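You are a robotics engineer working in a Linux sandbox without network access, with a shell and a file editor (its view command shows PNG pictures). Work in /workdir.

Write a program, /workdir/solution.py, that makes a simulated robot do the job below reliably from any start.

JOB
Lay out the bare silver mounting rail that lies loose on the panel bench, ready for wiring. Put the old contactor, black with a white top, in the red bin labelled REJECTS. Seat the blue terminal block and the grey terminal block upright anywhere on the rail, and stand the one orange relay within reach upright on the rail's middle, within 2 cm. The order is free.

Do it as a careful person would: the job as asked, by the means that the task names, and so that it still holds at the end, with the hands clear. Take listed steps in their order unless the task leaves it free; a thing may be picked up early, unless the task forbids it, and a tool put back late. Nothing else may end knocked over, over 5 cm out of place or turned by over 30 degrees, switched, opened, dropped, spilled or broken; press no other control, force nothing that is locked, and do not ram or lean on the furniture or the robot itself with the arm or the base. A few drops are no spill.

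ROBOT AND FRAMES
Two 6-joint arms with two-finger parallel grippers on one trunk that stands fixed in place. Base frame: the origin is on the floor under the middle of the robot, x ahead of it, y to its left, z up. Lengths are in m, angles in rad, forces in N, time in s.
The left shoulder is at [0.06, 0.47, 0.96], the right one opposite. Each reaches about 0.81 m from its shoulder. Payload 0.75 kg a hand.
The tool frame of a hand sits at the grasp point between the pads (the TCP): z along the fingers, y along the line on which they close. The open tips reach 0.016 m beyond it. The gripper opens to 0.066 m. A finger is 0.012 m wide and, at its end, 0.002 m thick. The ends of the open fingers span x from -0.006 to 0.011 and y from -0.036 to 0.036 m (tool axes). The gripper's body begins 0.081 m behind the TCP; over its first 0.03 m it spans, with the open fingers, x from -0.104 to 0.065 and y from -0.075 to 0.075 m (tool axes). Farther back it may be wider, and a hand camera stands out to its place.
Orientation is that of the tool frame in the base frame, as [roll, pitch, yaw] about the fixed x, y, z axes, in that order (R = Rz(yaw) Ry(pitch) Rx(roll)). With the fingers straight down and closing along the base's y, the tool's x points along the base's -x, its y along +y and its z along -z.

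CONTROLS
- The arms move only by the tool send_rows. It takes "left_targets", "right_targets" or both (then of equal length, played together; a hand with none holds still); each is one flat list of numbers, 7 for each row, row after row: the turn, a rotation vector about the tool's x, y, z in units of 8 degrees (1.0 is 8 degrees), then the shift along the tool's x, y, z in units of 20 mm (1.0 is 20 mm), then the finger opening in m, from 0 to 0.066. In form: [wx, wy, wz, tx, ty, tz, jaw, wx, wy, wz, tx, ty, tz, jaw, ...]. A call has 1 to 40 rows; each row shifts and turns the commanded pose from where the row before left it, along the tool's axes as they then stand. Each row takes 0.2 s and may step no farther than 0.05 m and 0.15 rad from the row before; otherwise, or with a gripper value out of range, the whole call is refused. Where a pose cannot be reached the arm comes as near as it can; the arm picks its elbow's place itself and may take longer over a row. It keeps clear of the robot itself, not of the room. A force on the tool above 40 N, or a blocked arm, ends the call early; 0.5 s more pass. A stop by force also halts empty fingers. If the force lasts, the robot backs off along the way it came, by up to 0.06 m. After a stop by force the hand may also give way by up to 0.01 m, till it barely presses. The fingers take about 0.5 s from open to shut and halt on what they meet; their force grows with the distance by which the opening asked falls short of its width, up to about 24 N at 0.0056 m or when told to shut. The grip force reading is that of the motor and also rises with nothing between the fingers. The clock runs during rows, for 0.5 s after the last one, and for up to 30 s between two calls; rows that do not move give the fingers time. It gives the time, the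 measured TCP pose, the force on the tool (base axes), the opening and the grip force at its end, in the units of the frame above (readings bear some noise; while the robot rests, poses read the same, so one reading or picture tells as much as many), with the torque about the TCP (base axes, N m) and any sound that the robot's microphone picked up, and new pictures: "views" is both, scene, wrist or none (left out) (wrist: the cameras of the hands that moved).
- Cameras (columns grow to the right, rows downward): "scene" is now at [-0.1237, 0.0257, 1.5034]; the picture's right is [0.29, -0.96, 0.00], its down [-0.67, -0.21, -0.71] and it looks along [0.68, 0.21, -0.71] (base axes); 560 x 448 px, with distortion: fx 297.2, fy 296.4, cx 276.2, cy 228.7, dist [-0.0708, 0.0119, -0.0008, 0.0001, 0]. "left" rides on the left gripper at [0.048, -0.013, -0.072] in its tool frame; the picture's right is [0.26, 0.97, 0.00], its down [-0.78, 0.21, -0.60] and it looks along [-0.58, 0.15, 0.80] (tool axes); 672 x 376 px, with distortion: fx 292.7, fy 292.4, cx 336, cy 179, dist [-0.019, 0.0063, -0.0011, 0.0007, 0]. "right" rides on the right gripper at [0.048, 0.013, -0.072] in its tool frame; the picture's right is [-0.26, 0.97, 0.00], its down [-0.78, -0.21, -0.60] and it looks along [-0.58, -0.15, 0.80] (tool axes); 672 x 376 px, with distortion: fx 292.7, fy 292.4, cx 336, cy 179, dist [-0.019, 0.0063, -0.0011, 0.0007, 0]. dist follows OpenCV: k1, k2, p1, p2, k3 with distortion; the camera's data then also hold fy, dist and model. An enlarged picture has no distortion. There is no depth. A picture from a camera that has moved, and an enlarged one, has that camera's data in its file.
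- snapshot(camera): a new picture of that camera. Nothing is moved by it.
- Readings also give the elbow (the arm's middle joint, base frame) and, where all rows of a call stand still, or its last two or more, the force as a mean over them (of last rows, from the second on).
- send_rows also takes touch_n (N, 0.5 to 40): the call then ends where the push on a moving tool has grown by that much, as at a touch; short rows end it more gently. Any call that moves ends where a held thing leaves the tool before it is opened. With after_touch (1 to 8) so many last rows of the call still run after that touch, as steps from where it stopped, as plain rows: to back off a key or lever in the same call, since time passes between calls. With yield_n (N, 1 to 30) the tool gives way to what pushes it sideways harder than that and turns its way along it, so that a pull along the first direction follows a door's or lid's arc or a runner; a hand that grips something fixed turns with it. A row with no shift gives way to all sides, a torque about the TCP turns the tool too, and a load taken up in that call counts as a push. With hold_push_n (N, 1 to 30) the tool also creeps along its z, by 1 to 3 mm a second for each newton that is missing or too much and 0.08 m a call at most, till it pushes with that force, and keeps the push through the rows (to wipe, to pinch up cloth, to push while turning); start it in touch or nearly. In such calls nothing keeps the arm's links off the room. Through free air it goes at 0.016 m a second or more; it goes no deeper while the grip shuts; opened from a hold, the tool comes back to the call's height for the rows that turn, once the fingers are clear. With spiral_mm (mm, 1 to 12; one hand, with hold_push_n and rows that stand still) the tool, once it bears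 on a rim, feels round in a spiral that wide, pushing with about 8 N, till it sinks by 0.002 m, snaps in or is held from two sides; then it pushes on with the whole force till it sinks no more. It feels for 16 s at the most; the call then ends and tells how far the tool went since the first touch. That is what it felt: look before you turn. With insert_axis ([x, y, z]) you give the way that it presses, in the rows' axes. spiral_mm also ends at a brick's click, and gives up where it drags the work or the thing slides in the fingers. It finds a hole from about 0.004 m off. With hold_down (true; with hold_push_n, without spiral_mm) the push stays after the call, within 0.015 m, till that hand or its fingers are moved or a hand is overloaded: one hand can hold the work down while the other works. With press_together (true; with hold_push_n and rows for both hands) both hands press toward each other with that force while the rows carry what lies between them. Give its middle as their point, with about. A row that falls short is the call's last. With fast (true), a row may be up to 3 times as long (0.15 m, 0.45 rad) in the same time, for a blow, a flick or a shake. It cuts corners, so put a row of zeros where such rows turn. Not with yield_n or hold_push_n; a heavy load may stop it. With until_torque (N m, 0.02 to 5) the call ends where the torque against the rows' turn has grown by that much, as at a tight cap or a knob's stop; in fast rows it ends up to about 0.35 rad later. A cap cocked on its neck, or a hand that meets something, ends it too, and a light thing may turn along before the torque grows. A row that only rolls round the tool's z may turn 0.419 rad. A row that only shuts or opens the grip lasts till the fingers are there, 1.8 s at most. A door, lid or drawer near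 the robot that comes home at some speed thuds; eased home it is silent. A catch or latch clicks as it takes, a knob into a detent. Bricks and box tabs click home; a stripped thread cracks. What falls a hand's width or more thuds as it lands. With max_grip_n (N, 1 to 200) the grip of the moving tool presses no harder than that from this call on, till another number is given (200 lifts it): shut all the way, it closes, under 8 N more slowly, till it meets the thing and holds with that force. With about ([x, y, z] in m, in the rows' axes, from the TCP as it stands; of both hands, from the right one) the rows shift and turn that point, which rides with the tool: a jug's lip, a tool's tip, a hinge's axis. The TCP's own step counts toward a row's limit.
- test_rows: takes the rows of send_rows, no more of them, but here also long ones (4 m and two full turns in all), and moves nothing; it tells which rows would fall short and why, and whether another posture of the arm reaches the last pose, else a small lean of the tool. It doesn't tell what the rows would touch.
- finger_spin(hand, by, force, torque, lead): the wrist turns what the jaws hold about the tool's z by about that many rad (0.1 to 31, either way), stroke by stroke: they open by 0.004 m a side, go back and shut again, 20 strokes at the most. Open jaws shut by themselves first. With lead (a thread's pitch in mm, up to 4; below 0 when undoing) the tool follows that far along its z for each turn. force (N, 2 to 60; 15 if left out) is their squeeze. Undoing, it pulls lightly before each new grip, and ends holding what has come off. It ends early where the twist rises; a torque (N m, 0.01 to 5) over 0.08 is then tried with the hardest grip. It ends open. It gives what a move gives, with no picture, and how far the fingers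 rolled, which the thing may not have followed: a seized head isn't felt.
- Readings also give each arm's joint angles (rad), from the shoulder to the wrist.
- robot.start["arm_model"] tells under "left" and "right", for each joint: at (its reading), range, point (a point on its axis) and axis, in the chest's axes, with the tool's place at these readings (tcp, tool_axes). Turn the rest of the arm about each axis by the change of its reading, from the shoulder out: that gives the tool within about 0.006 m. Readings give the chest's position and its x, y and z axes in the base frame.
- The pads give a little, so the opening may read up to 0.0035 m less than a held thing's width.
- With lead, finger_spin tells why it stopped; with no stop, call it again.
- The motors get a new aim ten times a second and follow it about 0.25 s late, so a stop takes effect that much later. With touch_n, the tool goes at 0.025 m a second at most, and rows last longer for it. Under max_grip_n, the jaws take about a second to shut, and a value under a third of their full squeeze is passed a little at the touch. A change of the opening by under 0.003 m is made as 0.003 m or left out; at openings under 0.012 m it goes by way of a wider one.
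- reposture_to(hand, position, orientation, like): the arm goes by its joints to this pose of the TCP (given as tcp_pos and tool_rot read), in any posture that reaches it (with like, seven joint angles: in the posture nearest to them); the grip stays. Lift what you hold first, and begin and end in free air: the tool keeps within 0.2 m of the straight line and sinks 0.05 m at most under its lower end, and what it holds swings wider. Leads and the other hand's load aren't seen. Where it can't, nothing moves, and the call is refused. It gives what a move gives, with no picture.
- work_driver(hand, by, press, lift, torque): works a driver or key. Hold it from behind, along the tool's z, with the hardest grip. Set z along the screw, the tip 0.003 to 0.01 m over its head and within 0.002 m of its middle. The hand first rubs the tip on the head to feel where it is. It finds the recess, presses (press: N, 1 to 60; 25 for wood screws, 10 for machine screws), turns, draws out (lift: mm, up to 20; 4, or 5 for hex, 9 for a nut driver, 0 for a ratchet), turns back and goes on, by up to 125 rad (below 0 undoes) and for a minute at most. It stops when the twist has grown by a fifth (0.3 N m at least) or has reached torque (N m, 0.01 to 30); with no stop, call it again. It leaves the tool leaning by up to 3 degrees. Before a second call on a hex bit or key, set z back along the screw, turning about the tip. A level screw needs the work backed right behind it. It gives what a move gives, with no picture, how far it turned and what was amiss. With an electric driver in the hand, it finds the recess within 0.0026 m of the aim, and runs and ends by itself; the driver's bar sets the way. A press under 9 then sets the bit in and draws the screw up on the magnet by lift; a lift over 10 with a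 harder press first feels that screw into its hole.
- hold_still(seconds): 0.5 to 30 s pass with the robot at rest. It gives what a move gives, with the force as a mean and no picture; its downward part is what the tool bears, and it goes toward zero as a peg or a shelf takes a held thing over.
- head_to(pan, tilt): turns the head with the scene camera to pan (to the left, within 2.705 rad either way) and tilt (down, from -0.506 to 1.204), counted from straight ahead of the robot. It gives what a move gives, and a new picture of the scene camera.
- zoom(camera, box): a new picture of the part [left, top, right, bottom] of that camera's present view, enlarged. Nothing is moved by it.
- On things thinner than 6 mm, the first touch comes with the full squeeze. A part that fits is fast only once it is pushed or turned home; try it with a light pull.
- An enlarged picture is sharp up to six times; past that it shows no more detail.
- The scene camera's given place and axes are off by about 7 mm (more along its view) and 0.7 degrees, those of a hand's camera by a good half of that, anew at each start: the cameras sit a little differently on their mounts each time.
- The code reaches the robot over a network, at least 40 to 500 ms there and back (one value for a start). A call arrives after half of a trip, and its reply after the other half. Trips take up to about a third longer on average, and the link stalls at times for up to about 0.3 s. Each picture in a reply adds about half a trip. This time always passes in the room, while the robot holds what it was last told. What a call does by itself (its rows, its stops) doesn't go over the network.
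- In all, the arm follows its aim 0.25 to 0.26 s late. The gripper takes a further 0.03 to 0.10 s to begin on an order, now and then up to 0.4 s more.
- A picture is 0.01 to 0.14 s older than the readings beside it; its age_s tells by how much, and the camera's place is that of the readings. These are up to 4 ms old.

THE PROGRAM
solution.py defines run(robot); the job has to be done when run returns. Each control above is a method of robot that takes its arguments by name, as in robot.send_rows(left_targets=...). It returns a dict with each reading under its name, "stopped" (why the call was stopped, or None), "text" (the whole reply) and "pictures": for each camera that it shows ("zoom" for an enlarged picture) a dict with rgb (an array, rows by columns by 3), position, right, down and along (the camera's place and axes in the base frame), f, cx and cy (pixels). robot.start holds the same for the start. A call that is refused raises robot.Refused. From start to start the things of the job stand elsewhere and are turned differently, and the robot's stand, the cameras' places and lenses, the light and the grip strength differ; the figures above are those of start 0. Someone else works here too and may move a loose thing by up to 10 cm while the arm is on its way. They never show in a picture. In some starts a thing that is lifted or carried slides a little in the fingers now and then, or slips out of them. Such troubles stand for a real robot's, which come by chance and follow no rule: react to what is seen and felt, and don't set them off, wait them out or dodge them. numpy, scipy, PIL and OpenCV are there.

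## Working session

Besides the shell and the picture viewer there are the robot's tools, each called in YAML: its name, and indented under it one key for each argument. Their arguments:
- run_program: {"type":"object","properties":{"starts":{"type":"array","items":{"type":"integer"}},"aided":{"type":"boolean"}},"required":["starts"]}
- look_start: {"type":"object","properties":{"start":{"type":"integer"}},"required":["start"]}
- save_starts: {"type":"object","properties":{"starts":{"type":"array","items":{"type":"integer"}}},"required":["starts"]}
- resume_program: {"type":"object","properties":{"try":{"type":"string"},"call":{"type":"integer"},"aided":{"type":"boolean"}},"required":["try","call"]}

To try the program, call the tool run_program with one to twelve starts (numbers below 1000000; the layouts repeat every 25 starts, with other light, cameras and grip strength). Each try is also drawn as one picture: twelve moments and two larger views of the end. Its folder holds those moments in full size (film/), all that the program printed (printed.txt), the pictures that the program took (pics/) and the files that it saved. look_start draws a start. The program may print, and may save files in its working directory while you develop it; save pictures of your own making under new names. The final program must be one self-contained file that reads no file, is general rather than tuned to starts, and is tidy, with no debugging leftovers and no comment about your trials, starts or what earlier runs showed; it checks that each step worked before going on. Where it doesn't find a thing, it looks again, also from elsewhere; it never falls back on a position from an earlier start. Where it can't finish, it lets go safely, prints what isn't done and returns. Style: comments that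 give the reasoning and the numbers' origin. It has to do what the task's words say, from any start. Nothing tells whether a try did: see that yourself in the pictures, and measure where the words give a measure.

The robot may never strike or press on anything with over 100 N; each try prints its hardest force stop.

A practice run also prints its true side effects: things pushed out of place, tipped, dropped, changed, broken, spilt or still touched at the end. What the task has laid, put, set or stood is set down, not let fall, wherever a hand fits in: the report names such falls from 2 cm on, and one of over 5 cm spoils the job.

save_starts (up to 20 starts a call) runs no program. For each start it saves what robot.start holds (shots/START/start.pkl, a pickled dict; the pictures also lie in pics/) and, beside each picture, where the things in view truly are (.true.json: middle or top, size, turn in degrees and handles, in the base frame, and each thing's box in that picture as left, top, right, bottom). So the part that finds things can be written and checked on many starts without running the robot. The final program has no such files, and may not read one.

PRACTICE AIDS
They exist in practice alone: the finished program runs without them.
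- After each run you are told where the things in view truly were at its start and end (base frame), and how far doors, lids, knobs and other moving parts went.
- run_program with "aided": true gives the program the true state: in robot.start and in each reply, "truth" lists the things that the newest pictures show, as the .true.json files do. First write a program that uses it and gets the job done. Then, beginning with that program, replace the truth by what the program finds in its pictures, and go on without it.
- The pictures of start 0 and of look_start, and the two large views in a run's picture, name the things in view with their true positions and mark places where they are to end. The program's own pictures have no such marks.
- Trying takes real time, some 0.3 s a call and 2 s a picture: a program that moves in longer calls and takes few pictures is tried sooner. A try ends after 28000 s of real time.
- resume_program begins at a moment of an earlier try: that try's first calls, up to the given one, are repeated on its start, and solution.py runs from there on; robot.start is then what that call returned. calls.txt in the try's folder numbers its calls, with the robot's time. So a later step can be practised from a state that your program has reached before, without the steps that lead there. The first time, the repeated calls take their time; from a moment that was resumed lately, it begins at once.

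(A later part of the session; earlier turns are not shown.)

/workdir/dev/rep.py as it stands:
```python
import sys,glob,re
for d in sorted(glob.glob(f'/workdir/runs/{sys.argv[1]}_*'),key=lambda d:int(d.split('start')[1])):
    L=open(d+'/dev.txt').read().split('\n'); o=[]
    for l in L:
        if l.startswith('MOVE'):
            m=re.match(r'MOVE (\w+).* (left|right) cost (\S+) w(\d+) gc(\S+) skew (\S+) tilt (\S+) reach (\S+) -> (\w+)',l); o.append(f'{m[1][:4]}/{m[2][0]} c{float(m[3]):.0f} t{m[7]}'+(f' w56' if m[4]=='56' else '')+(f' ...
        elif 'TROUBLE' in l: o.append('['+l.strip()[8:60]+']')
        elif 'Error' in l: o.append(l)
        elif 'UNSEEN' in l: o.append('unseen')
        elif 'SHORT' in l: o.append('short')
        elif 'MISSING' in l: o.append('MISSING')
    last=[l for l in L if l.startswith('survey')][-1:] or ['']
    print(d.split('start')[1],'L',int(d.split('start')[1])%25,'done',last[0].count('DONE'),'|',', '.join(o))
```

```bash
cd /workdir; python3 dev/rep.py 027; grep -vE "^    go" runs/027_start229/dev.txt | cut -c1-260 | head -150
```

```text
225 L 0 done 4 | cont/l c11 t37, rela/r c3 t30, grey/r c16 t38 s30, blue/r c7 t45
226 L 1 done 4 | cont/r c31 t0>spot, cont/l c18 t53, blue/r c3 t30, rela/r c2 t23, grey/r c18 t45 w56
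227 L 2 done 4 | cont/l c22 t60, rela/r c3 t30, grey/r c9 t45, blue/l c14 t30 s15
228 L 3 done 4 | cont/r c31 t15>spot, grey/r c15 t45 s15, blue/l c14 t38 s15, cont/l c11 t53, rela/r c5 t22
229 L 4 done 1 | cont/r c21 t15>spot, cont/r c24 t15>spot, cont/l c4 t30, rela/r c7 t30, rela/r c114 t53>spot, [take) the relay is farther than it seemed], rela/r c118 t53>spot, rela/r c92 t38>spot, rela/r c94 t23>spot, rela/r c94 t23>spot
231 L 6 done 4 | cont/l c8 t45, rela/r c4 t38, grey/r c13 t37 w56, blue/l c2 t23
232 L 7 done 4 | cont/r c26 t7>spot, cont/l c13 t53, rela/r c6 t45, grey/r c14 t45 s-15, grey/l c10 t22, [take) the fingers did not close squarely on the grey], grey/l c12 t15, [take) the grey block is not where it was], grey/l c13 t23 s30, [take) the grey block is not where it was], grey/l c14 t23, [take) the grey block is not as it seemed], blue/l c2 t22
233 L 8 done 4 | cont/l c8 t45, rela/r c4 t30, blue/l c2 t8, grey/r c18 t38 s15
234 L 9 done 4 | cont/l c26 t-52, grey/l c4 t38, rela/r c6 t45, blue/r c12 t45
241 L 16 done 4 | cont/l c23 t37, [take) the contactor is not where it was], cont/l c16 t-45, rela/r c20 t15>spot, rela/l c5 t30, blue/l c6 t30, grey/r c77 t52 w56>spot, grey/l c30 t30 w56, [take) the grey block is not where it was], grey/l c32 t30 w56, [take) the grey block is not where it was], grey/l c35 t30 w56, [set) the grey block could not be lined up], unseen, unseen, unseen, grey/l c36 t30 w56
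244 L 19 done 4 | cont/l c22 t60, [take) the contactor is farther than it seemed], cont/r c33 t45>spot, [set) the rail is not where it was], cont/l c11 t45, cont/l c12 t-53, grey/r c14 t45, blue/l c10 t37 s15, rela/r c5 t22
260 L 10 done 4 | cont/r c42 t23>spot, cont/l c25 t60, cont/l c28 t-52, rela/r c2 t23, blue/l c3 t15, grey/l c14 t45 s15
    ANCHOR [ 0.4 -0.2 -0.2] 
    ANCHOR [0.4 0.3 0. ] 
calib left [ 2.3 -0.5  5.9]
calib right [ 1.1  1.4 -7. ]
scene rise -0.9
survey1 bin 0.86 585,230,-0 y-24 l0 | blue 0.94 429,16,0 y168 l0 | cont 0.98 476,-121,-0 y45 l0 | rela 1.00 622,-150,0 y52 l0 | rail 0.99 460,-54,0 y44 l0 | grey 0.80 610,-253,0 y12 l0  22s
MOVE contactor right cost 20.8 w41 gc3 skew 0 tilt 15 reach 0.520 -> None [316.   8.]
  look2 contactor far  dp [ 4.8  4.8 -0.3] dr [ 2.   0.9 -0.4] bin1.00/48 blue1.00/33 cont0.97/170 rela1.00/21 rail1.00/99 grey0.85/54 fing0.99/102
  look3 contactor   dp [ 0.6 -0.1  0.5] dr [-0.1 -0.2 -0. ] bin1.00/46 blue1.00/47 cont0.93/192 rail1.00/100 grey0.86/67 fing0.97/102
  look4 contactor   dp [0.4 0.1 0.2] dr [-0.1  0.  -0. ] bin1.00/46 blue1.00/46 cont0.93/210 rail1.00/104 grey0.92/52 fing0.99/102
  look5 contactor   dp [ 0.2  0.  -0.7] dr [-0.1  0.  -0.3] bin1.00/50 blue1.00/31 cont0.87/248 rail1.00/100 grey1.00/34 fing0.99/92
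  fingers 0 -> 41.6
    ANCHOR [ 0.1 -0.3  0. ] stopped in row 10 (right hand): the held thing left the tool; the commanded pose is now the measured one
  fingers 24 -> 24.0
survey6 bin 0.84 586,230,-0 y-24 l0 | blue 0.94 429,16,-0 y168 l0 | rela 1.00 622,-150,0 y52 l0 | rail 0.99 458,-52,0 y43 l0 | grey 0.80 610,-253,-0 y12 l0 | cont 1.00 468,-118,-0 y41 l0  5s
MOVE contactor right cost 23.7 w41 gc3 skew 0 tilt 15 reach 0.511 -> None [316.   8.]
  look7 contactor far  dp [-0.9  0.5 -1.6] dr [0.2 0.2 0.4] bin1.00/42 blue0.96/24 rela1.00/31 rail1.00/83 grey0.80/47 cont0.96/170 fing0.99/102
  look8 contactor   dp [ 0.9 -0.3  1. ] dr [-0.  -0.2 -0. ] bin1.00/29 blue1.00/51 rela1.00/17 rail1.00/99 grey0.87/65 cont0.93/196 fing0.99/102
  look9 contactor   dp [-0.1 -0.  -0.3] dr [-0.1  0.  -0. ] bin1.00/32 blue1.00/51 rail1.00/103 grey0.85/69 cont0.93/209 fing0.99/102
  look10 contactor   dp [ 0.5 -0.1  2.1] dr [ 0.  -0.2 -0.2] bin1.00/32 blue1.00/44 rail1.00/108 grey1.00/29 cont0.87/235 fing1.00/99
  look11 contactor   dp [ 0.2  0.2 -0.3] dr [-0.1  0.  -0. ] bin1.00/32 blue1.00/37 rail1.00/105 grey1.00/26 cont0.83/249 fing0.99/90
  fingers 0 -> 41.6
 SET cost 17.4 None [316.   8.]
  look12 None far  dp [ 0.7 -2.3 -0.1] dr [0.3 0.2 0.8] bin1.00/110 rail1.00/77 fing0.99/73 held0.89/219 dgrip [0.1 0.1 0.1] [-0.1 -0.   0.1] low 48.6 lean 0.7
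  look13 None   dp [-0.4  0.1  0.5] dr [-0.1  0.1 -0.1] bin1.00/110 rail1.00/90 fing0.99/73 held0.89/219 dgrip [0. 0. 0.] [-0.  0.  0.] low 25.2 lean 0.3
  look14 None   dp [-0.1 -0.3  0.2] dr [-0.1  0.1 -0. ] bin1.00/112 rail1.00/87 fing1.00/79 held0.94/216 dgrip [1.8 0.  5.3] [0.  0.2 0.1] low 4.7 lean 0.5
  look15 None   dp [ 0.2 -0.   1.5] dr [ 0.1 -0.   0.1] bin1.00/110 rail1.00/90 fing0.92/89 held0.93/211 dgrip [ 0.8 -0.   2.9] [ 0.1 -0.4  0. ] low 8.9 lean 1.2
  look16 None   dp [-0.3 -0.  -0.2] dr [ 0.   0.1 -0. ] bin1.00/113 rail0.99/88 fing0.93/88 held0.93/212 dgrip [-0.2  0.1 -0. ] [-0.1 -0.1  0. ] low 2.6 lean 0.8
  look17 None   dp [ 0.1 -0.2  0.4] dr [-0.  0. -0.] bin1.00/114 rail1.00/86 fing0.94/88 held0.93/212 dgrip [ 0.2 -0.2 -0.1] [0.1 0.1 0. ] low 2.7 lean 0.9
  fingers 66 -> 65.6
survey18 bin 0.86 586,230,-0 y-24 l0 | blue 0.94 429,16,-0 y168 l0 | rela 1.00 622,-150,-0 y51 l0 | rail 1.00 458,-52,-0 y43 l0 | grey 0.80 610,-253,-0 y12 l0 | cont 0.99 319,11,-0 y40 l0  5s
MOVE contactor left cost 3.5 w44 gc0 skew 0 tilt 30 reach 0.451 -> bin [577.3 211.7]
  look19 contactor far  dp [ 8.3  2.7 -2.7] dr [ 0.9 -1.2 -1. ] bin0.93/104 blue0.98/41 rela0.94/33 rail0.97/29 grey0.89/21 cont0.99/116 fing0.95/122
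  look20 contactor   dp [ 0.  -0.   0.2] dr [-0.1  0.  -0.2] bin1.00/61 blue1.00/40 rela0.89/37 rail1.00/38 grey0.77/23 cont0.96/128 fing0.96/122
  look21 contactor   dp [-0.  -0.1  0.1] dr [ 0.2  0.1 -0. ] bin0.88/51 blue1.00/36 rela0.97/37 rail0.94/18 grey0.91/24 cont0.94/149 fing0.95/122
  look22 contactor   dp [-0.1  0.  -0.1] dr [ 0.3  0.1 -0.1] bin0.21/22 blue1.00/24 rela0.94/17 grey0.86/16 cont0.85/192 fing0.94/102
  fingers 0 -> 44.9
 SET cost 2.4 bin [577.6 211.7]
  look23 bin far  dp [ 4.5 -3.8 -0.9] dr [-1.  -1.3 -0.3] bin0.96/109 rela1.00/29 fing0.99/52 held0.84/192 dgrip [-0.4 -0.   0.2] [-0.1 -0.4 -0.2] low 100.9 lean 1.6
  look24 bin   dp [-0.7 -0.5  0.1] dr [0.3 0.5 0.1] bin0.91/116 fing0.98/52 held0.90/193 dgrip [-0.   0.2  0.1] [-0.2 -0.   0. ] low 26.8 lean 0.5
  look25 None   dp [ 0.9 -0.4 -0. ] dr [-0.1 -0.   0. ] bin0.99/82 fing0.96/52 held0.88/191 dgrip [-0.1 -0.1  0.1] [ 0.  -0.1  0.1] low 3.5 lean 0.3
  fingers 66 -> 65.8
survey26 bin 0.88 585,230,-0 y-25 l0 | blue 0.89 429,16,-0 y168 l0 | rela 1.00 622,-150,-0 y51 l0 | rail 1.00 458,-52,-0 y43 l0 | grey 0.80 610,-253,-0 y12 l0 | cont 0.96 580,209,3 y67 l0 DONE  4s
MOVE relay right cost 7.3 w35 gc2 skew 0 tilt 30 reach 0.563 -> rail [458.4 -51.8]
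  look27 relay far  dp [ 0.8  0.3 -1. ] dr [ 0.  -1.2 -0.6] rela1.00/92 rail1.00/87 grey0.97/34 fing1.00/99
  look28 relay   dp [ 0.5 -0.2  0.9] dr [ 0.  -0.1 -0. ] rela1.00/133 rail1.00/49 grey0.98/26 fing1.00/99
  look29 relay   dp [ 0.3 -0.9 -0.1] dr [ 0.   0.1 -0.1] rela0.99/138 rail1.00/36 fing1.00/99
  look30 relay   dp [ 0.2 -0.4 -0.4] dr [-0.4  0.2 -0. ] rela0.97/184 fing1.00/99
  look31 relay   dp [-0.1  0.3 -0.2] dr [-0.1  0.1 -0. ] rela0.95/175 fing1.00/99
  fingers 0 -> 35.2
 SET cost 1.4 rail [457.6 -50.9]
    ANCHOR [-1.2 -0.6 -0.9] stopped in row 13 (right hand): the held thing left the tool; the commanded pose is now the measured one
  fingers 24 -> 24.0
survey32 bin 0.91 585,230,-0 y-25 l0 | blue 0.89 429,16,0 y168 l0 | rail 1.00 458,-52,-0 y43 l0 | grey 0.80 610,-253,-0 y12 l0 | cont 0.96 580,209,3 y67 l0 DONE | rela 0.58 666,-153,-0 y74 l90  13s
MOVE relay right cost 113.9 w35 gc2 skew 0 tilt 53 reach 0.591 -> None [ 541.3 -104.7]
  look33 relay far  dp [-5.4 -2.7 -7.7] dr [-0.5  2.3  0.1] grey0.94/65 rela0.85/86 fing1.00/99
  look34 relay   dp [ 0.7 -1.  -1.5] dr [ 0.  -0.2  0.2] grey0.97/64 rela0.98/130 fing0.99/99
  look35 relay   dp [ 0.  -0.4 -0.4] dr [ 0.1 -0.   0.1] grey0.98/51 rela0.92/145 fing0.97/99
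  look36 relay   dp [-1.4  0.4  0.7] dr [-0.2  0.1  0.2] rela0.86/137 fing0.99/87
  look37 relay   dp [ 0.7 -0.3 -0.9] dr [0.1 0.5 0.2] rela0.96/139 fing0.99/86
 TROUBLE(take) the relay is farther than it seemed
survey38 bin 0.91 585,229,-0 y-25 l0 | blue 0.94 429,16,0 y168 l0 | rail 1.00 458,-52,-0 y43 l0 | grey 0.80 610,-253,-0 y12 l0 | cont 0.96 580,209,3 y67 l0 DONE | rela 0.58 666,-153,-0 y74 l90  11s
MOVE relay right cost 118.0 w35 gc2 skew 0 tilt 53 reach 0.595 -> None [ 541.3 -104.7]
  look39 relay far  dp [-0.7  0.1 -0.6] dr [-0.1 -0.1 -0.3] grey0.92/73 rela0.88/86 fing1.00/99
  look40 relay   dp [ 0.7 -0.5 -1.2] dr [ 0.1 -0.1  0.1] grey0.96/74 rela0.98/130 fing0.97/99
  look41 relay   dp [ 0.1 -0.5 -0.5] dr [0.1 0.  0.1] grey1.00/50 rela0.92/145 fing0.97/99
  look42 relay   dp [-0.7  0.8 -0. ] dr [-0.1  0.6  0.3] rela0.96/169 fing0.97/81
  fingers 0 -> 35.2
 SET cost 98.9 None [ 541.3 -104.7]
  look43 None far  dp [-0.9 -9.6  3.3] dr [-0.   0.5 -1. ] rail1.00/51 grey0.62/43 fing0.95/50 held0.90/167 dgrip [3.5 0.6 4.7] [1.3 1.1 0.3] low 0.4 lean 94.1
  look44 None   dp [4.4 4.7 0.5] dr [ 0.1 -0.2  0.4] grey1.00/29 fing0.90/47 held0.96/138 dgrip [-0.9 -0.1 -3. ] [-0.8 -0.7  0.5] low 3.6 lean 90.5
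  look45 None   dp [ 0.2  0.3 -0.2] dr [ 0.1 -0.1  0. ] grey1.00/33 fing0.95/48 held0.92/138 dgrip [-0.2 -0.   0.2] [ 0.3 -0.9  0.4] low 9.2 lean 90.2
  look46 None   dp [-0.2 -0.4  0.5] dr [ 0.  -0.1 -0. ] grey1.00/31 fing0.87/46 held0.95/138 dgrip [ 0.   0.  -0.3] [-0.4  1.3 -0.3] low 3.7 lean 90.4
  look47 None   dp [-0.1 -0.1 -0.2] dr [ 0.1 -0.1 -0. ] grey0.98/29 fing0.89/48 held0.87/178 dgrip [-0.2  0.   1.8] [ 0.4 -4.5  0.1] low 2.1 lean 84.8
  fingers 59 -> 59.2
survey48 bin 0.89 585,230,-0 y-25 l0 | blue 0.89 429,16,0 y168 l0 | rail 1.00 458,-52,-0 y43 l0 | grey 0.80 610,-253,-0 y12 l0 | cont 0.94 580,209,3 y67 l0 DONE | rela 0.71 545,-102,0 y99 l90  12s
MOVE relay right cost 92.5 w35 gc2 skew 0 tilt 38 reach 0.532 -> None [ 514.6 -120.8]
  look49 relay far  dp [ 0.2  6.5 -0.9] dr [-0.  -0.3 -0.3] rail0.93/115 grey1.00/18 rela0.94/104 fing1.00/99
  look50 relay   dp [ 0.9  0.3 -0.7] dr [-0.1  0.4 -0. ] grey0.86/65 rela0.95/128 fing0.98/99
  look51 relay   dp [-0.4 -0.4 -0.6] dr [-0.2  0.1  0.1] grey1.00/35 rela0.92/157 fing1.00/99
  look52 relay   dp [-1.3 -0.9 -1.6] dr [-0.1 -0.5  0. ] grey1.00/20 rela0.90/192 fing0.99/96
  look53 relay   dp [-0.2 -0.4  0.1] dr [ 0.1 -0.3 -0.1] grey1.00/18 rela0.89/192 fing1.00/81
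  look54 relay   dp [-0.2  0.3  0.1] dr [ 0.   0.5 -0. ] grey1.00/22 rela0.89/195 fing0.99/85
  fingers 0 -> 35.2
 SET cost 88.7 None [ 508.5 -113.5]
  look55 None far  dp [2.3 1.7 1.4] dr [ 0.5 -1.7 -0.1] bin0.67/74 rail0.98/49 grey0.87/49 fing0.97/92 held0.96/139 dgrip [-0.  -0.   0.1] [ 0. -0. -0.] low 46.3 lean 87.8
  look56 None   dp [0.5 0.2 0.1] dr [ 0.  -0.1 -0. ] rail0.90/67 grey1.00/20 fing1.00/91 held0.96/140 dgrip [0. 0. 0.] [ 0. -0.  0.] low 20.8 lean 89.8
  look57 None   dp [ 0.3  0.1 -0.1] dr [-0.  -0.  -0.1] rail0.90/72 fing0.98/92 held0.96/139 dgrip [ 0.  0. -0.] [-0. -0. -0.] low 11.7 lean 90.2
  look58 None   dp [ 1.2  0.2 -0.4] dr [ 0.2 -0.4 -0. ] rail0.91/82 fing0.99/92 held0.96/139 dgrip [0. 0. 0.] [ 0.  -0.1 -0. ] low -0.6 lean 89.4
  look59 None   dp [ 0.1 -0.3  0.2] dr [ 0. -0. -0.] rail0.90/81 fing0.98/91 held0.95/141 dgrip [ 0.1 -0.1  0.8] [ 0.1 -1.5 -0.1] low -2.6 lean 87.2
  look60 None   dp [-0.4 -0.  -0. ] dr [ 0.1  0.  -0.1] rail0.92/84 fing0.98/91 held0.95/142 dgrip [ 0.  -0.   0.3] [ 0.  -0.5 -0. ] low -0.6 lean 88.9
  look61 None   dp [0.1 0.2 0. ] dr [-0.2  0.1  0. ] rail0.92/84 fing0.98/91 held0.95/142 dgrip [ 0. -0.  0.] [ 0. -0. -0.] low -0.1 lean 89.5
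  fingers 59 -> 59.0
survey62 bin 0.89 585,229,-0 y-25 l0 | blue 0.94 429,16,0 y168 l0 | rail 1.00 458,-52,-0 y43 l0 | grey 0.80 610,-253,-0 y11 l0 | cont 0.96 580,209,3 y67 l0 DONE | rela 0.83 513,-112,0 y123 l90  4s
MOVE relay right cost 94.0 w35 gc0 skew 0 tilt 23 reach 0.538 -> None [ 508.5 -113.5]
  look63 relay far  dp [1.4 4.7 0.9] dr [-0.8  1.8  0.1] blue0.97/33 rail1.00/59 grey1.00/28 rela0.86/114 fing1.00/99
  look64 relay   dp [-2.  -2.3 -0.6] dr [-0.3 -0.   0.4] rail0.94/33 rela0.91/161 fing1.00/99
  look65 relay   dp [1.7 0.7 0.1] dr [-0.3  0.8  0.1] rail1.00/54 grey0.90/25 rela0.80/163 fing1.00/99
  look66 relay   dp [-2.3 -2.5  0.1] dr [-0.3  0.3  0. ] rail0.08/29 rela0.89/201 fing1.00/84
  look67 relay   dp [ 0.3 -0.6 -0.5] dr [ 0.2  0.1 -0.1] rail0.47/19 rela0.88/216 fing0.99/81
  fingers 0 -> 35.2
 SET cost 95.4 None [ 508.5 -113.5]
  look68 None far  dp [ 1.3  3.6 -0.8] dr [ 0.9 -2.  -0.6] rail1.00/92 grey0.96/41 fing0.96/43 held0.86/217 dgrip [-0.   0.   0.1] [ 0.1 -0.   0. ] low 46.6 lean 87.9
  look69 None   dp [ 0.1 -0.4 -0.5] dr [ 0.1 -0.1  0. ] rail1.00/48 grey1.00/17 fing0.99/42 held0.86/218 dgrip [ 0.   0.  -0.1] [0. 0. 0.] low 13.9 lean 91.0
  look70 None   dp [-0.4 -0.1 -0.6] dr [ 0. -0. -0.] rail1.00/44 fing0.99/42 held0.89/218 dgrip [ 0.  0. -0.] [ 0. -0.  0.] low 9.5 lean 91.0
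  look71 None   dp [ 0.3 -0.3 -0.2] dr [-0. -0.  0.] rail1.00/28 fing0.99/42 held0.89/218 dgrip [ 0.1  0.  -0. ] [ 0.  -0.1  0. ] low -0.4 lean 89.6
  look72 None   dp [ 0.4 -0.3 -0.1] dr [ 0.  -0.1  0. ] rail1.00/25 fing0.99/42 held0.89/218 dgrip [ 0. -0.  0.] [ 0. -0.  0.] low -0.5 lean 89.5
  fingers 59 -> 59.2
survey73 bin 0.89 585,230,-0 y-25 l0 | blue 0.94 429,16,0 y168 l0 | rail 1.00 458,-52,0 y43 l0 | grey 0.80 610,-253,0 y11 l0 | cont 0.94 580,209,3 y67 l0 DONE | rela 0.83 510,-116,-0 y123 l90  4s
MOVE relay right cost 93.7 w35 gc0 skew 0 tilt 23 reach 0.527 -> None [ 514.6 -120.8]
  look74 relay far  dp [0.5 1.7 0.4] dr [-0.5  1.2 -0. ] blue0.94/33 rail1.00/61 grey0.97/35 rela0.86/115 fing1.00/99
  look75 relay   dp [-2.5 -2.6 -3. ] dr [-0.1 -0.   0.2] rail0.71/30 rela0.90/160 fing1.00/99
  look76 relay   dp [ 2.   1.  -0.2] dr [-0.5  0.8  0.1] rail1.00/52 grey0.96/25 rela0.79/166 fing1.00/99
  look77 relay   dp [-2.1 -1.9  0.8] dr [-0.1  0.3  0.3] rail0.00/27 rela0.88/200 fing1.00/83
  look78 relay   dp [ 0.5 -0.8 -0.4] dr [0.  0.4 0. ] rail0.05/22 rela0.90/215 fing0.98/82
  fingers 0 -> 35.2
 SET cost 89.8 None [ 508.5 -113.5]
  look79 None far  dp [0.8 4.3 0.9] dr [ 1.3 -1.9 -0.4] rail0.99/84 grey0.99/41 fing0.94/49 held0.90/215 dgrip [-0. -0.  0.] [ 0.1 -0.   0. ] low 43.8 lean 87.9
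  look80 None   dp [-0.1 -0.1 -0.5] dr [-0.  -0.1 -0. ] rail1.00/50 grey0.97/20 fing0.94/53 held0.88/213 dgrip [1.6 0.  2.9] [ 0.1 -3.6  0. ] low 17.1 lean 87.0
  look81 None   dp [ 0.   0.1 -0.5] dr [0.1 0.  0. ] rail1.00/43 fing0.94/53 held0.87/213 dgrip [0. 0. 0.] [ 0.1 -0.   0. ] low 11.6 lean 90.1
  look82 None   dp [ 0.3 -0.3 -0.1] dr [ 0. -0.  0.] rail1.00/32 fing0.94/53 held0.86/213 dgrip [ 0. -0. -0.] [ 0. -0.  0.] low 0.3 lean 89.7
  look83 None   dp [0.  0.1 0.2] dr [ 0.1 -0.1 -0. ] rail1.00/32 fing0.94/53 held0.87/214 dgrip [ 0.  0. -0.] [-0. -0.  0.] low -0.5 lean 88.8
  fingers 59 -> 59.2
survey84 bin 0.89 585,230,-0 y-25 l0 | blue 0.94 429,17,0 y169 l0 | rail 1.00 458,-52,0 y43 l0 | grey 0.80 610,-253,0 y12 l0 | cont 0.96 580,209,3 y67 l0 DONE | rela 0.85 512,-114,0 y124 l90  4s
TIME CAP
```

View /workdir/runs/027_start229/film.png

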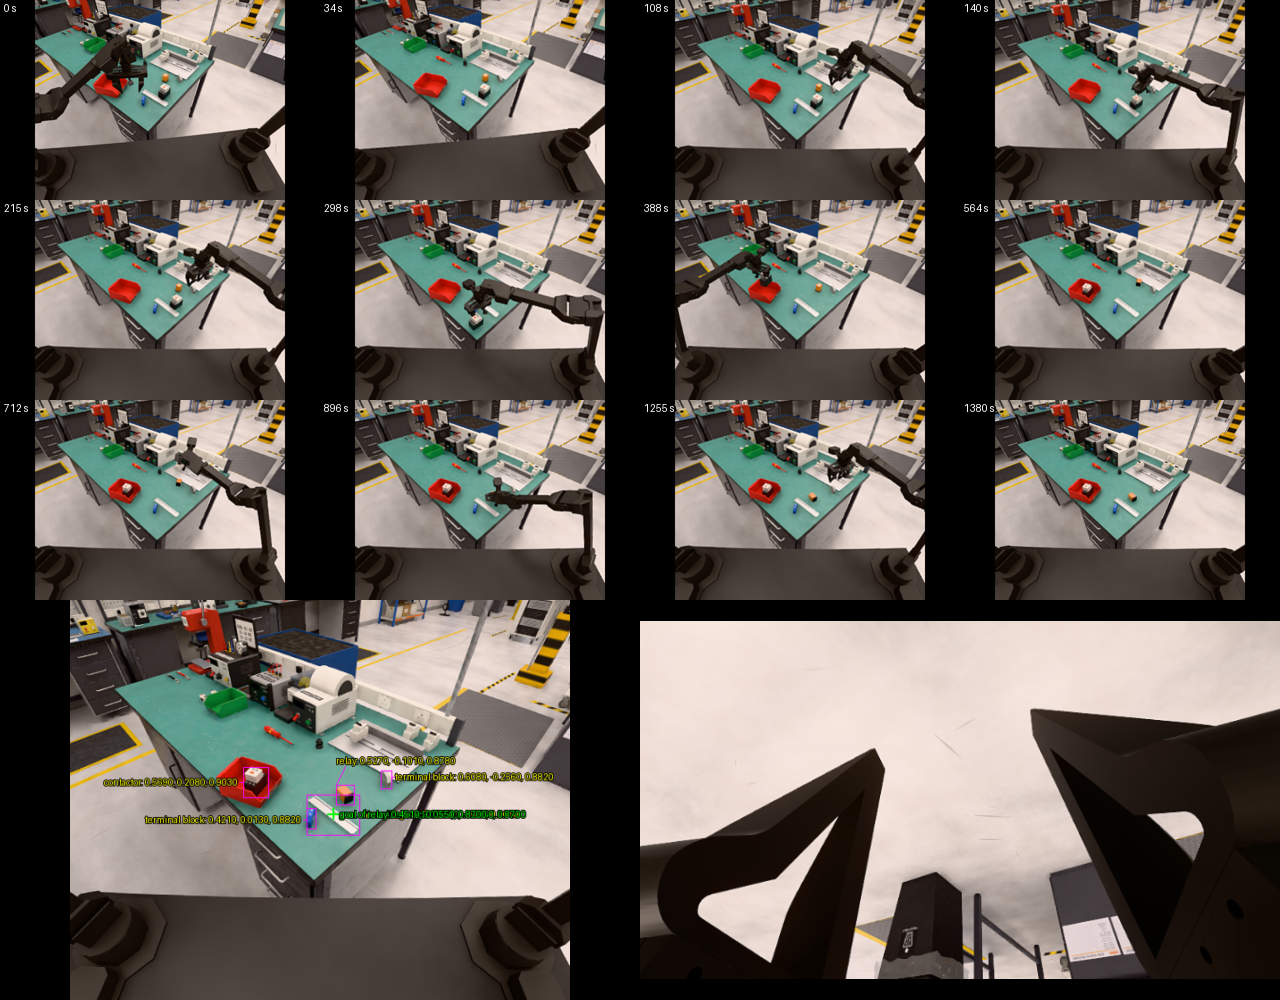

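```bash
cd /workdir; cat dev/t_plan.py; echo ------; grep -vE "^    go" runs/027_start232/dev.txt | cut -c1-230 | sed -n '/MOVE grey/,$p' | head -70
```

```text
from util import *
import json,os
extra={21:(0.7,0.322,36),15:(0.805,0.389,133),16:(0.701,0.252,120),19:(0.661,0.192,0),20:(0.705,0.18,81),0:(0.651,0.287,102),1:(0.724,0.213,67),2:(0.704,0.15,134),6:(0.715,0.334,165)}
P0,top,cl=pickle.load(open('map_25.pkl','rb'))
def setup(s):
    th={}
    for c in ['scene','left','right']:
        for t in json.load(open(f'../shots/{s}/pics/000_{c}.true.json'))['things']: th[(t['name'],tuple(t.get('centre',t.get('top',()))))]=t
    tp=truth_poses(th.values())
    if 'bin' not in tp:
        x,y,a=extra.get(s,(0.68,0.25,17*s)); tp['bin']=pose_of((x,y,BENCH_Z),turn((0,0,a*DEG)))
    class R:
        start=pickle.load(open(f'../shots/{s}/start.pkl','rb'))
        class Refused(Exception): pass
        def reposture_to(**k): raise R.Refused()
    b=Bench(R); b.poses=tp; b.top=top if s!=12 else pickle.load(open('map_37.pkl','rb'))[1]
    return b,[Hand(R,k,b) for k in SHOULDERS]
if __name__=='__main__':
  for s in [int(a) for a in sys.argv[1:]] or range(25):
    b,hands=setup(s); o='';t0=time.time()
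    tot=0
    for k in range(9):
        names=[n for n in BASES if not b.is_done(n)]
        if not names: break
        for n in (names if os.environ.get('FIXED') else best_order(names,b,hands)):
            m=Planner(n,b.poses[n],b,hands).from_bench()
            if m.hand: break
        if m.hand is None: o+=' NONE';break
        T=tool_at(b.poses[n],m.grasp); G=m.goal@m.grasp.tool
        rr=lambda T,h: 1e3*max(norm(m.hand.wrist_of(T)),norm(m.hand.wrist_of(shifted(backed(T,0.015),h*UP))))
        o+=f' | {n[:3]} {m.hand.side[0]}{m.cost:.0f}/g{m.grasp.cost:.0f}/{np.degrees(np.arcsin(T[2,0]))*-1:.0f}/{rr(T,0.02):.0f}>{rr(G,0.075 if m.base=="bin" else 0.02):.0f}'+('' if m.base else '*')
        if not o.count(n[:3])>1: tot+=m.cost
        b.poses[n]=m.goal
    print(s,f'{tot:.0f}',o,f'{time.time()-t0:.0f}s',flush=True)
------
MOVE grey block right cost 13.9 w16 gc4 skew -15 tilt 45 reach 0.576 -> rail [314.4 -57.7]
  look32 grey block far  dp [ -9.6  -0.5 -12.7] dr [-0.2 -0.4 -1. ] bin0.90/125 rail1.00/54 grey0.96/61 fing0.83/114
  look33 grey block   dp [ 2.6  0.7 -1.3] dr [-0.1  0.1 -0.5] bin0.60/119 blue1.00/35 grey0.99/94 fing0.83/114
  look34 grey block   dp [0.3 0.1 0.1] dr [-0.2 -0.  -0.1] bin0.68/76 blue1.00/36 grey1.00/109 fing0.85/114
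  look35 grey block   dp [ 0.1  0.  -1.4] dr [-0.2  0.1 -0.2] bin0.53/62 blue1.00/30 grey0.93/142 fing0.79/103
  fingers 0 -> 15.0
 SET cost 4.1 rail [314.7 -57.3]
  look36 rail far  dp [ 0.1 -9.4 -1.3] dr [0.7 1.8 2. ] blue0.95/39 rail0.89/148 rela0.83/146 fing0.81/55 held0.93/134 dgrip [ 0.  -0.5  0.6] [ 0.4 -1.6 -0.3] low 44.1 lean 3.4
  look37 rail   dp [0.  1.  0.3] dr [-0.1 -0.3  0.1] blue1.00/28 rail0.79/87 rela0.88/217 fing0.81/54 held0.91/132 dgrip [-0.1 -0.  -0.5] [0.  1.3 0. ] low 34.9 lean 1.6
  look38 rail   dp [-0.8 -0.8 -0. ] dr [0.1 0.2 0.1] blue1.00/22 rail0.72/122 rela0.88/180 fing0.87/54 held0.92/132 dgrip [-0.9 -0.   0.2] [ 0.  -2.1 -0.3] low 18.9 lean 2.1
  look39 rail   dp [ 0.5 -0.2 -0. ] dr [-0.1  0.2  0.1] blue1.00/23 rail0.79/132 rela0.87/175 fing0.87/53 held0.90/132 dgrip [-0.4 -0.   0. ] [ 0.  -1.2 -0.2] low 18.0 lean 1.0
  look40 rail   dp [-0.6 -0.4  0.5] dr [ 0.2  0.2 -0. ] blue1.00/20 rail0.79/137 rela0.87/164 fing0.82/54 held0.91/132 dgrip [ 0.4  0.  -0.1] [-0.1  0.8  0. ] low 9.8 lean 0.1
  look41 rail   dp [-0.4  0.1 -0.1] dr [ 0.1 -0.   0. ] blue1.00/23 rail0.82/136 rela0.87/168 fing0.79/54 held0.91/132 dgrip [ 0.3  0.  -0. ] [-0.1  0.7  0.1] low 9.2 lean 0.6
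  fingers 39 -> 38.9
survey42 bin 0.99 713,200,-0 y-137 l0 | blue 1.00 475,123,-0 y112 l0 | rail 0.82 370,-15,-0 y37 l0 | cont 0.92 698,216,3 y144 l0 DONE | rela 0.92 372,-11,8 y38 l0 DONE | grey 0.94 403,22,7 y39 l0  3s
MOVE grey block left cost 9.8 w16 gc0 skew 0 tilt 22 reach 0.580 -> rail [426.8  27. ]
  look43 grey block far  dp [-21.2 -14.1   9.6] dr [2.  0.9 2.1] rail0.73/67 rela0.49/57 grey0.84/72 fing0.98/97
  look44 grey block   dp [ 0.1 -0.6 -3.2] dr [-0.2 -0.5  0.3] rail0.68/28 rela0.38/74 grey0.78/89 fing1.00/97
  look45 grey block   dp [1.6 2.3 4.1] dr [-0.  -0.3  0.3] rail0.69/32 rela0.23/71 grey0.75/97 fing1.00/97
  look46 grey block   dp [-0.2 -0.7 -2.5] dr [ 0.2 -0.   0.1] rail0.49/27 rela0.16/80 grey0.55/125 fing1.00/97
  fingers 0 -> 0.0
  fingers 40 -> 40.0
 TROUBLE(take) the fingers did not close squarely on the grey block
survey47 bin 0.99 713,200,-0 y-137 l0 | blue 1.00 475,123,-0 y112 l0 | rail 0.82 370,-15,-0 y37 l0 | cont 0.92 698,216,3 y144 l0 DONE | rela 0.92 372,-11,8 y38 l0 DONE | grey 0.80 403,22,7 y37 l0  4s
MOVE grey block left cost 11.8 w16 gc2 skew 0 tilt 15 reach 0.573 -> rail [426.8  27. ]
  look48 grey block far FAIL dp [ 18.   10.1 -10.6] dr [-1.  -1.4 -2.5] bin0.85/75 blue1.00/48 rail0.81/26 cont0.69/25 rela0.40/54 grey0.13/37 fing1.00/97
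  look49 None far  dp [ 19.1   8.7 -10.8] dr [-0.7 -1.2 -2.3] bin0.88/77 blue1.00/48 rail0.99/71 cont0.65/25 rela1.00/54 fing1.00/97
  look50 grey block far FAIL dp [-0.7  1.8  0.1] dr [-0.5 -0.2 -0.1] bin0.87/77 blue0.98/48 rail0.33/27 cont0.84/25 rela0.37/54 grey0.10/37 fing1.00/97
 TROUBLE(take) the grey block is not where it was
survey51 bin 0.99 713,200,-0 y-137 l0 | blue 1.00 475,123,-0 y112 l0 | rail 0.82 370,-15,-0 y37 l0 | cont 0.92 698,216,3 y144 l0 DONE | rela 0.92 372,-11,8 y38 l0 DONE | grey 0.93 403,22,7 y37 l0  3s
MOVE grey block left cost 12.8 w16 gc8 skew 30 tilt 23 reach 0.545 -> rail [433.2  31.7]
  look52 grey block far FAIL dp [-1.7 -1.4  2. ] dr [-0.   0.6  1.1] rail0.98/28 rela1.00/52 grey0.40/61 fing0.97/102
  look53 None far  dp [-1.4 -1.4  1.3] dr [-0.5  0.5  0.4] rail0.98/53 rela0.96/87 fing0.98/102
  look54 grey block far FAIL dp [-0.2  0.7 -0.6] dr [0.3 0.3 0.5] rail0.93/28 rela1.00/53 grey0.36/64 fing0.98/102
 TROUBLE(take) the grey block is not where it was
survey55 bin 0.99 713,200,-0 y-137 l0 | blue 1.00 475,123,-0 y112 l0 | rail 0.83 371,-15,-0 y37 l0 | cont 0.92 698,216,3 y144 l0 DONE | rela 0.92 372,-11,8 y38 l0 DONE | grey 0.80 403,22,7 y37 l0  3s
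MOVE grey block left cost 13.7 w16 gc0 skew 0 tilt 23 reach 0.583 -> rail [426.8  27. ]
  look56 grey block far FAIL dp [-19.6 -10.9   8.2] dr [0.5 0.5 1.1] rail0.38/68 rela0.44/57 grey0.75/67 fing0.99/97
  look57 None far  dp [-0.4 -0.2 -0.7] dr [0.3 0.1 0.1] rail0.86/103 rela0.94/80 fing0.98/97
 TROUBLE(take) the grey block is not as it seemed
survey58 bin 0.99 713,200,-0 y-137 l0 | blue 1.00 475,123,-0 y112 l0 | rail 0.97 371,-15,-0 y36 l0 | cont 0.92 698,216,3 y144 l0 DONE | rela 0.94 372,-11,8 y38 l0 DONE | grey 9.00 316,-54,7 y121 l0 DONE  2s
MOVE blue block left cost 1.9 w16 gc0 skew 0 tilt 22 reach 0.488 -> rail [427.2  26.9]
  look59 blue block far  dp [ 2.   3.2 -0.6] dr [-1.2 -0.3 -0.2] bin0.98/120 blue1.00/64 rail0.97/32 cont1.00/44 rela0.91/17 grey0.59/15 fing0.99/97
  look60 blue block   dp [ 0.2 -0.7  0.5] dr [-0.2 -0.2 -0. ] bin1.00/82 blue1.00/87 rail0.98/46 rela0.89/58 fing1.00/97
  look61 blue block   dp [-0.1 -0.4 -0.6] dr [-0.1  0.1  0.1] bin1.00/60 blue1.00/99 rail1.00/37 rela0.82/19 fing1.00/97
  look62 blue block   dp [ 0.2 -0.6  0.3] dr [ 0.2 -0.2 -0. ] bin0.99/37 blue0.98/124 fing1.00/94
  fingers 0 -> 15.0
 SET cost 1.0 rail [428.8  25.2]
  look63 rail far  dp [-0.5 -0.1 -0. ] dr [ 0.3 -0.2  0.1] bin1.00/75 rail0.98/63 rela0.95/121 grey0.99/37 fing0.99/38 held0.99/96 dgrip [ 0.1 -0.  -0.1] [-0.   0.  -0.2] low 52.4 lean 0.3
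  look64 rail   dp [ 0.3 -0.1 -0.5] dr [-0.2  0.  -0. ] bin0.99/53 rail0.99/82 rela0.98/113 fing0.99/38 held1.00/95 dgrip [-0.2  0.   0.1] [ 0.  -0.   0.1] low 29.2 lean 0.2
  look65 rail   dp [ 0.   0.3 -0. ] dr [0.1 0.  0. ] bin1.00/30 rail0.98/84 rela0.96/115 fing1.00/36 held0.99/96 dgrip [ 0.2 -0.  -0.2] [-0.1  0.4 -0.1] low 16.4 lean 1.3
  look66 rail   dp [0.2 0.2 0.4] dr [-0.1 -0.  -0.1] bin0.98/21 rail0.98/82 rela0.97/97 fing0.97/37 held0.99/97 dgrip [ 0.3 -0.  -0.2] [-0.1  0.8 -0.1] low 7.7 lean 0.3
  fingers 39 -> 38.9
survey67 bin 0.99 713,200,-0 y-137 l0 | rail 0.90 371,-15,-0 y37 l0 | cont 0.92 698,217,3 y145 l0 DONE | rela 0.89 372,-11,8 y37 l0 DONE | grey 0.82 315,-54,7 y126 l0 DONE | blue 1.00 430,25,7 y123 l0 DONE  3s
```

```bash
cd /workdir; grep -vE "^    go" runs/027_start241/dev.txt | cut -c1-230 | sed -n '/MOVE grey/,$p' | head -90
```

```text
MOVE grey block right cost 76.8 w56 gc7 skew 0 tilt 52 reach 0.597 -> None [424. -28.]
  look41 grey block far  dp [-5.2 13.6 -8.6] dr [0.7 0.1 2.2] bin1.00/55 rail0.75/42 grey0.93/77 rela0.88/21 blue0.95/22 fing0.90/107
  look42 grey block   dp [ 2.  -1.  -0.8] dr [-0.3 -0.1 -0.4] bin1.00/33 rail0.82/35 grey0.95/100 rela0.86/18 blue0.96/23 fing0.90/107
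  look43 grey block   dp [-0.6 -0.1 -0.1] dr [-0.2  0.  -0.1] bin0.97/32 rail0.90/26 grey0.98/122 fing0.94/107
  look44 grey block   dp [ 0.6 -1.4 -1.1] dr [-0.2 -0.1 -0.1] bin1.00/17 grey0.95/141 fing0.99/107
  look45 grey block   dp [-0.3  0.1 -0.4] dr [ 0.1  0.  -0.2] bin1.00/20 rail0.72/20 grey0.89/146 fing0.96/95
  fingers 0 -> 54.8
 SET cost 53.0 None [424. -28.]
  look46 None far  dp [-2.8 -0.   1.6] dr [1.  1.2 0.6] bin1.00/49 rail0.77/60 rela0.98/64 blue0.94/17 fing0.97/69 held0.98/146 dgrip [ 3.9 -0.1  2.8] [ 0.2  0.3 -0.2] low 35.6 lean 1.2
  look47 None   dp [-0.   0.1 -0.2] dr [ 0.  -0.   0.1] bin1.00/34 rail0.70/54 rela0.99/72 blue0.91/18 fing0.92/68 held0.96/146 dgrip [-0.1  0.   0.1] [-0.2 -0.6 -0.1] low 23.5 lean 1.0
  look48 None   dp [-0.3  0.2 -0.2] dr [ 0.1 -0.1  0.2] bin1.00/22 rail0.67/57 rela0.96/65 fing0.95/68 held0.96/145 dgrip [ 0.  0. -0.] [-0.   0.1 -0. ] low 11.3 lean 0.8
  look49 None   dp [-0.4  0.5  0.4] dr [ 0.2  0.1 -0. ] rail0.84/39 rela0.91/28 fing0.96/69 held0.99/145 dgrip [-0. -0.  0.] [-0.  0. -0.] low 0.3 lean 0.7
  look50 None   dp [ 0.  -0.2 -0.3] dr [-0.  -0.1 -0. ] rail0.96/52 rela0.94/41 fing0.93/68 held0.97/146 dgrip [-0.1  0.   0. ] [-0.  -0.4  0. ] low 0.2 lean 1.0
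  fingers 66 -> 65.8
survey51 bin 0.94 699,252,-0 y119 l0 | rail 0.99 591,129,-0 y133 l0 | cont 0.95 696,253,3 y46 l0 DONE | rela 0.83 591,128,7 y48 l0 DONE | blue 0.97 543,180,8 y-137 l0 DONE | grey 0.94 427,-31,0 y-160 l0  1s
MOVE grey block left cost 29.5 w56 gc7 skew 0 tilt 30 reach 0.531 -> rail [625.1  92.9]
  look52 grey block far  dp [ 4.5 -2.8  3.7] dr [-0.5 -2.7  1.1] rail1.00/61 grey0.92/72 fing1.00/102
  look53 grey block   dp [ 0.2 -0.4 -0.2] dr [-0.1  0.  -0. ] grey0.94/99 fing1.00/102
  look54 grey block   dp [ 0.8 -0.5  0.6] dr [-0.1 -0.1  0. ] grey0.85/107 fing1.00/102
  look55 grey block  FAIL dp [-0.1  0.   0.2] dr [ 0. -0.  0.] grey0.55/137 fing1.00/90
 TROUBLE(take) the grey block is not where it was
survey56 bin 0.95 699,252,-0 y119 l0 | rail 0.99 591,129,-0 y133 l0 | cont 0.95 696,253,3 y46 l0 DONE | rela 0.82 591,128,7 y46 l0 DONE | blue 0.97 543,180,8 y-137 l0 DONE | grey 0.94 427,-31,-0 y-160 l0  1s
MOVE grey block left cost 31.8 w56 gc7 skew 0 tilt 30 reach 0.533 -> rail [625.   92.9]
  look57 grey block far  dp [-0.7 -0.  -1. ] dr [-0.3  0.1  0. ] rail1.00/48 grey0.97/68 fing1.00/102
  look58 grey block   dp [0.6 0.1 0.7] dr [-0.2 -0.1 -0. ] grey0.85/99 fing1.00/102
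  look59 grey block   dp [-0.1 -0.4  0. ] dr [-0.1 -0.1 -0.1] grey0.83/108 fing1.00/102
  look60 grey block  FAIL dp [ 0.2  0.5 -0.3] dr [ 0. -0.  0.] grey0.27/135 fing1.00/91
 TROUBLE(take) the grey block is not where it was
survey61 bin 0.95 699,252,-0 y119 l0 | rail 0.99 591,129,-0 y133 l0 | cont 0.95 696,253,3 y46 l0 DONE | rela 0.81 591,128,7 y46 l0 DONE | blue 0.97 543,180,8 y-137 l0 DONE | grey 0.94 427,-31,-0 y-160 l0  1s
MOVE grey block left cost 35.3 w56 gc7 skew 0 tilt 30 reach 0.535 -> rail [625.1  92.9]
  look62 grey block far  dp [-0.6 -0.5 -1.3] dr [0.1 0.  0. ] rail1.00/55 grey0.99/68 fing1.00/102
  look63 grey block   dp [ 0.2  0.3 -0.2] dr [ 0. -0.  0.] grey0.90/97 fing1.00/102
  look64 grey block   dp [-0.1  0.2 -0.3] dr [-0.1 -0.   0. ] grey0.87/107 fing1.00/102
  look65 grey block   dp [ 0.4 -0.1  0.1] dr [0.1 0.  0. ] grey0.73/137 fing0.99/91
  fingers 0 -> 54.8
 SET cost 23.6 rail [625.3  92.8]
  look66 rail far  dp [-4.3  0.3 -0.1] dr [ 0.4  1.  -1.2] bin0.86/193 cont0.80/55 rela1.00/44 fing0.97/70 held0.95/132 dgrip [2.4 0.1 5.2] [-0.1 -1.2  0.3] low 78.3 lean 0.8
  look67 rail   dp [ 0.3 -0.2 -1.2] dr [ 0.  -0.1  0.1] bin1.00/128 rela0.97/99 fing1.00/70 held0.97/87 dgrip [-0.2  0.1  0.1] [-0.1 -0.4  0.2] low 27.7 lean 0.2
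  look68 rail   dp [ 0.1 -0.1 -0.6] dr [ 0.1  0.1 -0. ] bin0.99/134 rela0.90/134 fing1.00/65 held0.98/89 dgrip [-0.2 -0.1  0.2] [ 0.1 -0.4  0. ] low 16.2 lean 0.5
  look69 rail   dp [0.1 0.1 0.6] dr [-0. -0. -0.] bin0.99/135 rela0.91/115 fing1.00/65 held0.99/91 dgrip [ 0.  0. -0.] [-0.   0.1  0. ] low 17.4 lean 1.1
  look70 rail   dp [0.2 0.  0.5] dr [-0. -0.  0.] bin1.00/129 rela0.96/103 fing1.00/70 held0.98/102 dgrip [ 0.1  0.  -0.1] [-0.1  0.1  0. ] low 23.9 lean 0.6
  look71 rail   dp [ 0.   0.1 -0.2] dr [ 0.   0.  -0.1] bin0.97/133 rela0.95/112 fing1.00/68 held0.96/98 dgrip [-0.1 -0.   0.1] [ 0.1 -0.2  0. ] low 19.6 lean 0.3
 TROUBLE(set) the grey block could not be lined up
 SET cost 43.4 None [424. -28.]
  look72 None far  dp [-0.9 -1.2 -1.5] dr [ 0.3 -0.4  0.4] rail0.99/99 fing1.00/75 held0.98/130 dgrip [ 1.7 -0.   4.6] [ 0.  -2.1 -0. ] low 45.4 lean 2.8
  look73 None   dp [ 0.1 -0.3 -2.4] dr [ 0.2  0.1 -0. ] rail1.00/49 fing1.00/75 held0.98/130 dgrip [ 0. -0.  0.] [0. 0. 0.] low 18.2 lean 0.4
  look74 None   dp [-0.3 -0.3 -0.6] dr [ 0.  -0.1  0. ] rail0.99/36 fing1.00/75 held0.97/130 dgrip [-0. -0.  0.] [-0.   0.1 -0. ] low 12.2 lean 1.0
  look75 None  UNSEEN dp [ 0.   0.  -0.1] dr [-0.  -0.1 -0.1] fing1.00/75 held0.95/130 dgrip [-0.2  0.   0.1] [-0.1 -0.4  0. ] low -1.4 lean 0.6
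  look76 None  UNSEEN dp [ 0.1 -0.   0. ] dr [ 0. -0.  0.] fing1.00/75 held0.93/130 dgrip [-0. -0. -0.] [ 0.  -0.2  0. ] low -1.5 lean 0.8
  look77 None  UNSEEN dp [-0.   0.  -0.1] dr [-0. -0.  0.] fing1.00/75 held0.95/130 dgrip [ 0.2  0.  -0.1] [0.  0.6 0. ] low -1.6 lean 0.2
  fingers 66 -> 65.8
survey78 bin 0.95 699,252,-0 y119 l0 | rail 0.99 591,129,-0 y133 l0 | cont 0.95 696,253,3 y46 l0 DONE | rela 0.83 591,128,7 y49 l0 DONE | blue 0.97 543,180,8 y-137 l0 DONE | grey 1.00 429,-28,0 y-140 l0  1s
MOVE grey block left cost 36.0 w56 gc7 skew 0 tilt 30 reach 0.528 -> rail [625.1  92.9]
  look79 grey block far  dp [ 3.7  1.2 -0.2] dr [-0.5  0.   0.4] rail0.96/56 rela0.91/85 grey1.00/68 fing0.99/102
  look80 grey block   dp [ 0.3 -0.2  1. ] dr [0.1 0.  0.1] rail1.00/79 grey0.97/98 fing1.00/102
  look81 grey block   dp [-0.8 -1.   0.5] dr [ 0.  -0.1  0. ] rail0.96/53 grey0.93/107 fing1.00/102
  look82 grey block   dp [ 0.1 -0.1 -0.7] dr [0.  0.1 0.1] grey0.69/136 fing1.00/96
  fingers 0 -> 54.8
 SET cost 23.1 rail [626.4  93.7]
  look83 rail far  dp [-1.4 -0.  -1.3] dr [-0.2 -0.2 -0.4] bin0.91/185 rail1.00/37 cont0.77/55 rela0.92/52 fing0.97/65 held0.96/136 dgrip [0. 0. 0.] [0.  0.1 0.1] low 86.3 lean 0.4
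  look84 rail   dp [-0.1  0.6 -0.1] dr [0.4 0.2 0. ] bin0.97/134 rela0.91/115 fing1.00/61 held0.92/85 dgrip [-0.3  0.   0.1] [-0.2 -0.3 -0. ] low 23.5 lean 0.9
  look85 rail   dp [ 0.   0.3 -0.3] dr [ 0.2  0.4 -0.1] bin0.97/129 rela0.93/123 fing1.00/56 held0.79/65 dgrip [-0.2 -0.1  0.1] [ 0.1  0.2 -0.2] low 19.2 lean 0.2
  look86 rail   dp [ 0.2  0.  -0.1] dr [-0.3  0.3 -0.2] bin1.00/122 rela0.89/157 fing1.00/15 held0.60/20 dgrip [0. 0. 0.] [0. 0. 0.] low 6.8 lean 0.8
  fingers 66 -> 65.8
survey87 bin 0.94 699,252,-0 y119 l0 | rail 0.91 591,129,-0 y133 l0 | cont 0.95 696,253,3 y46 l0 DONE | rela 0.83 590,127,8 y45 l0 DONE | blue 0.97 543,180,8 y-137 l0 DONE | grey 0.80 627,93,8 y-132 l0 DONE  3s
TIME CAP
```

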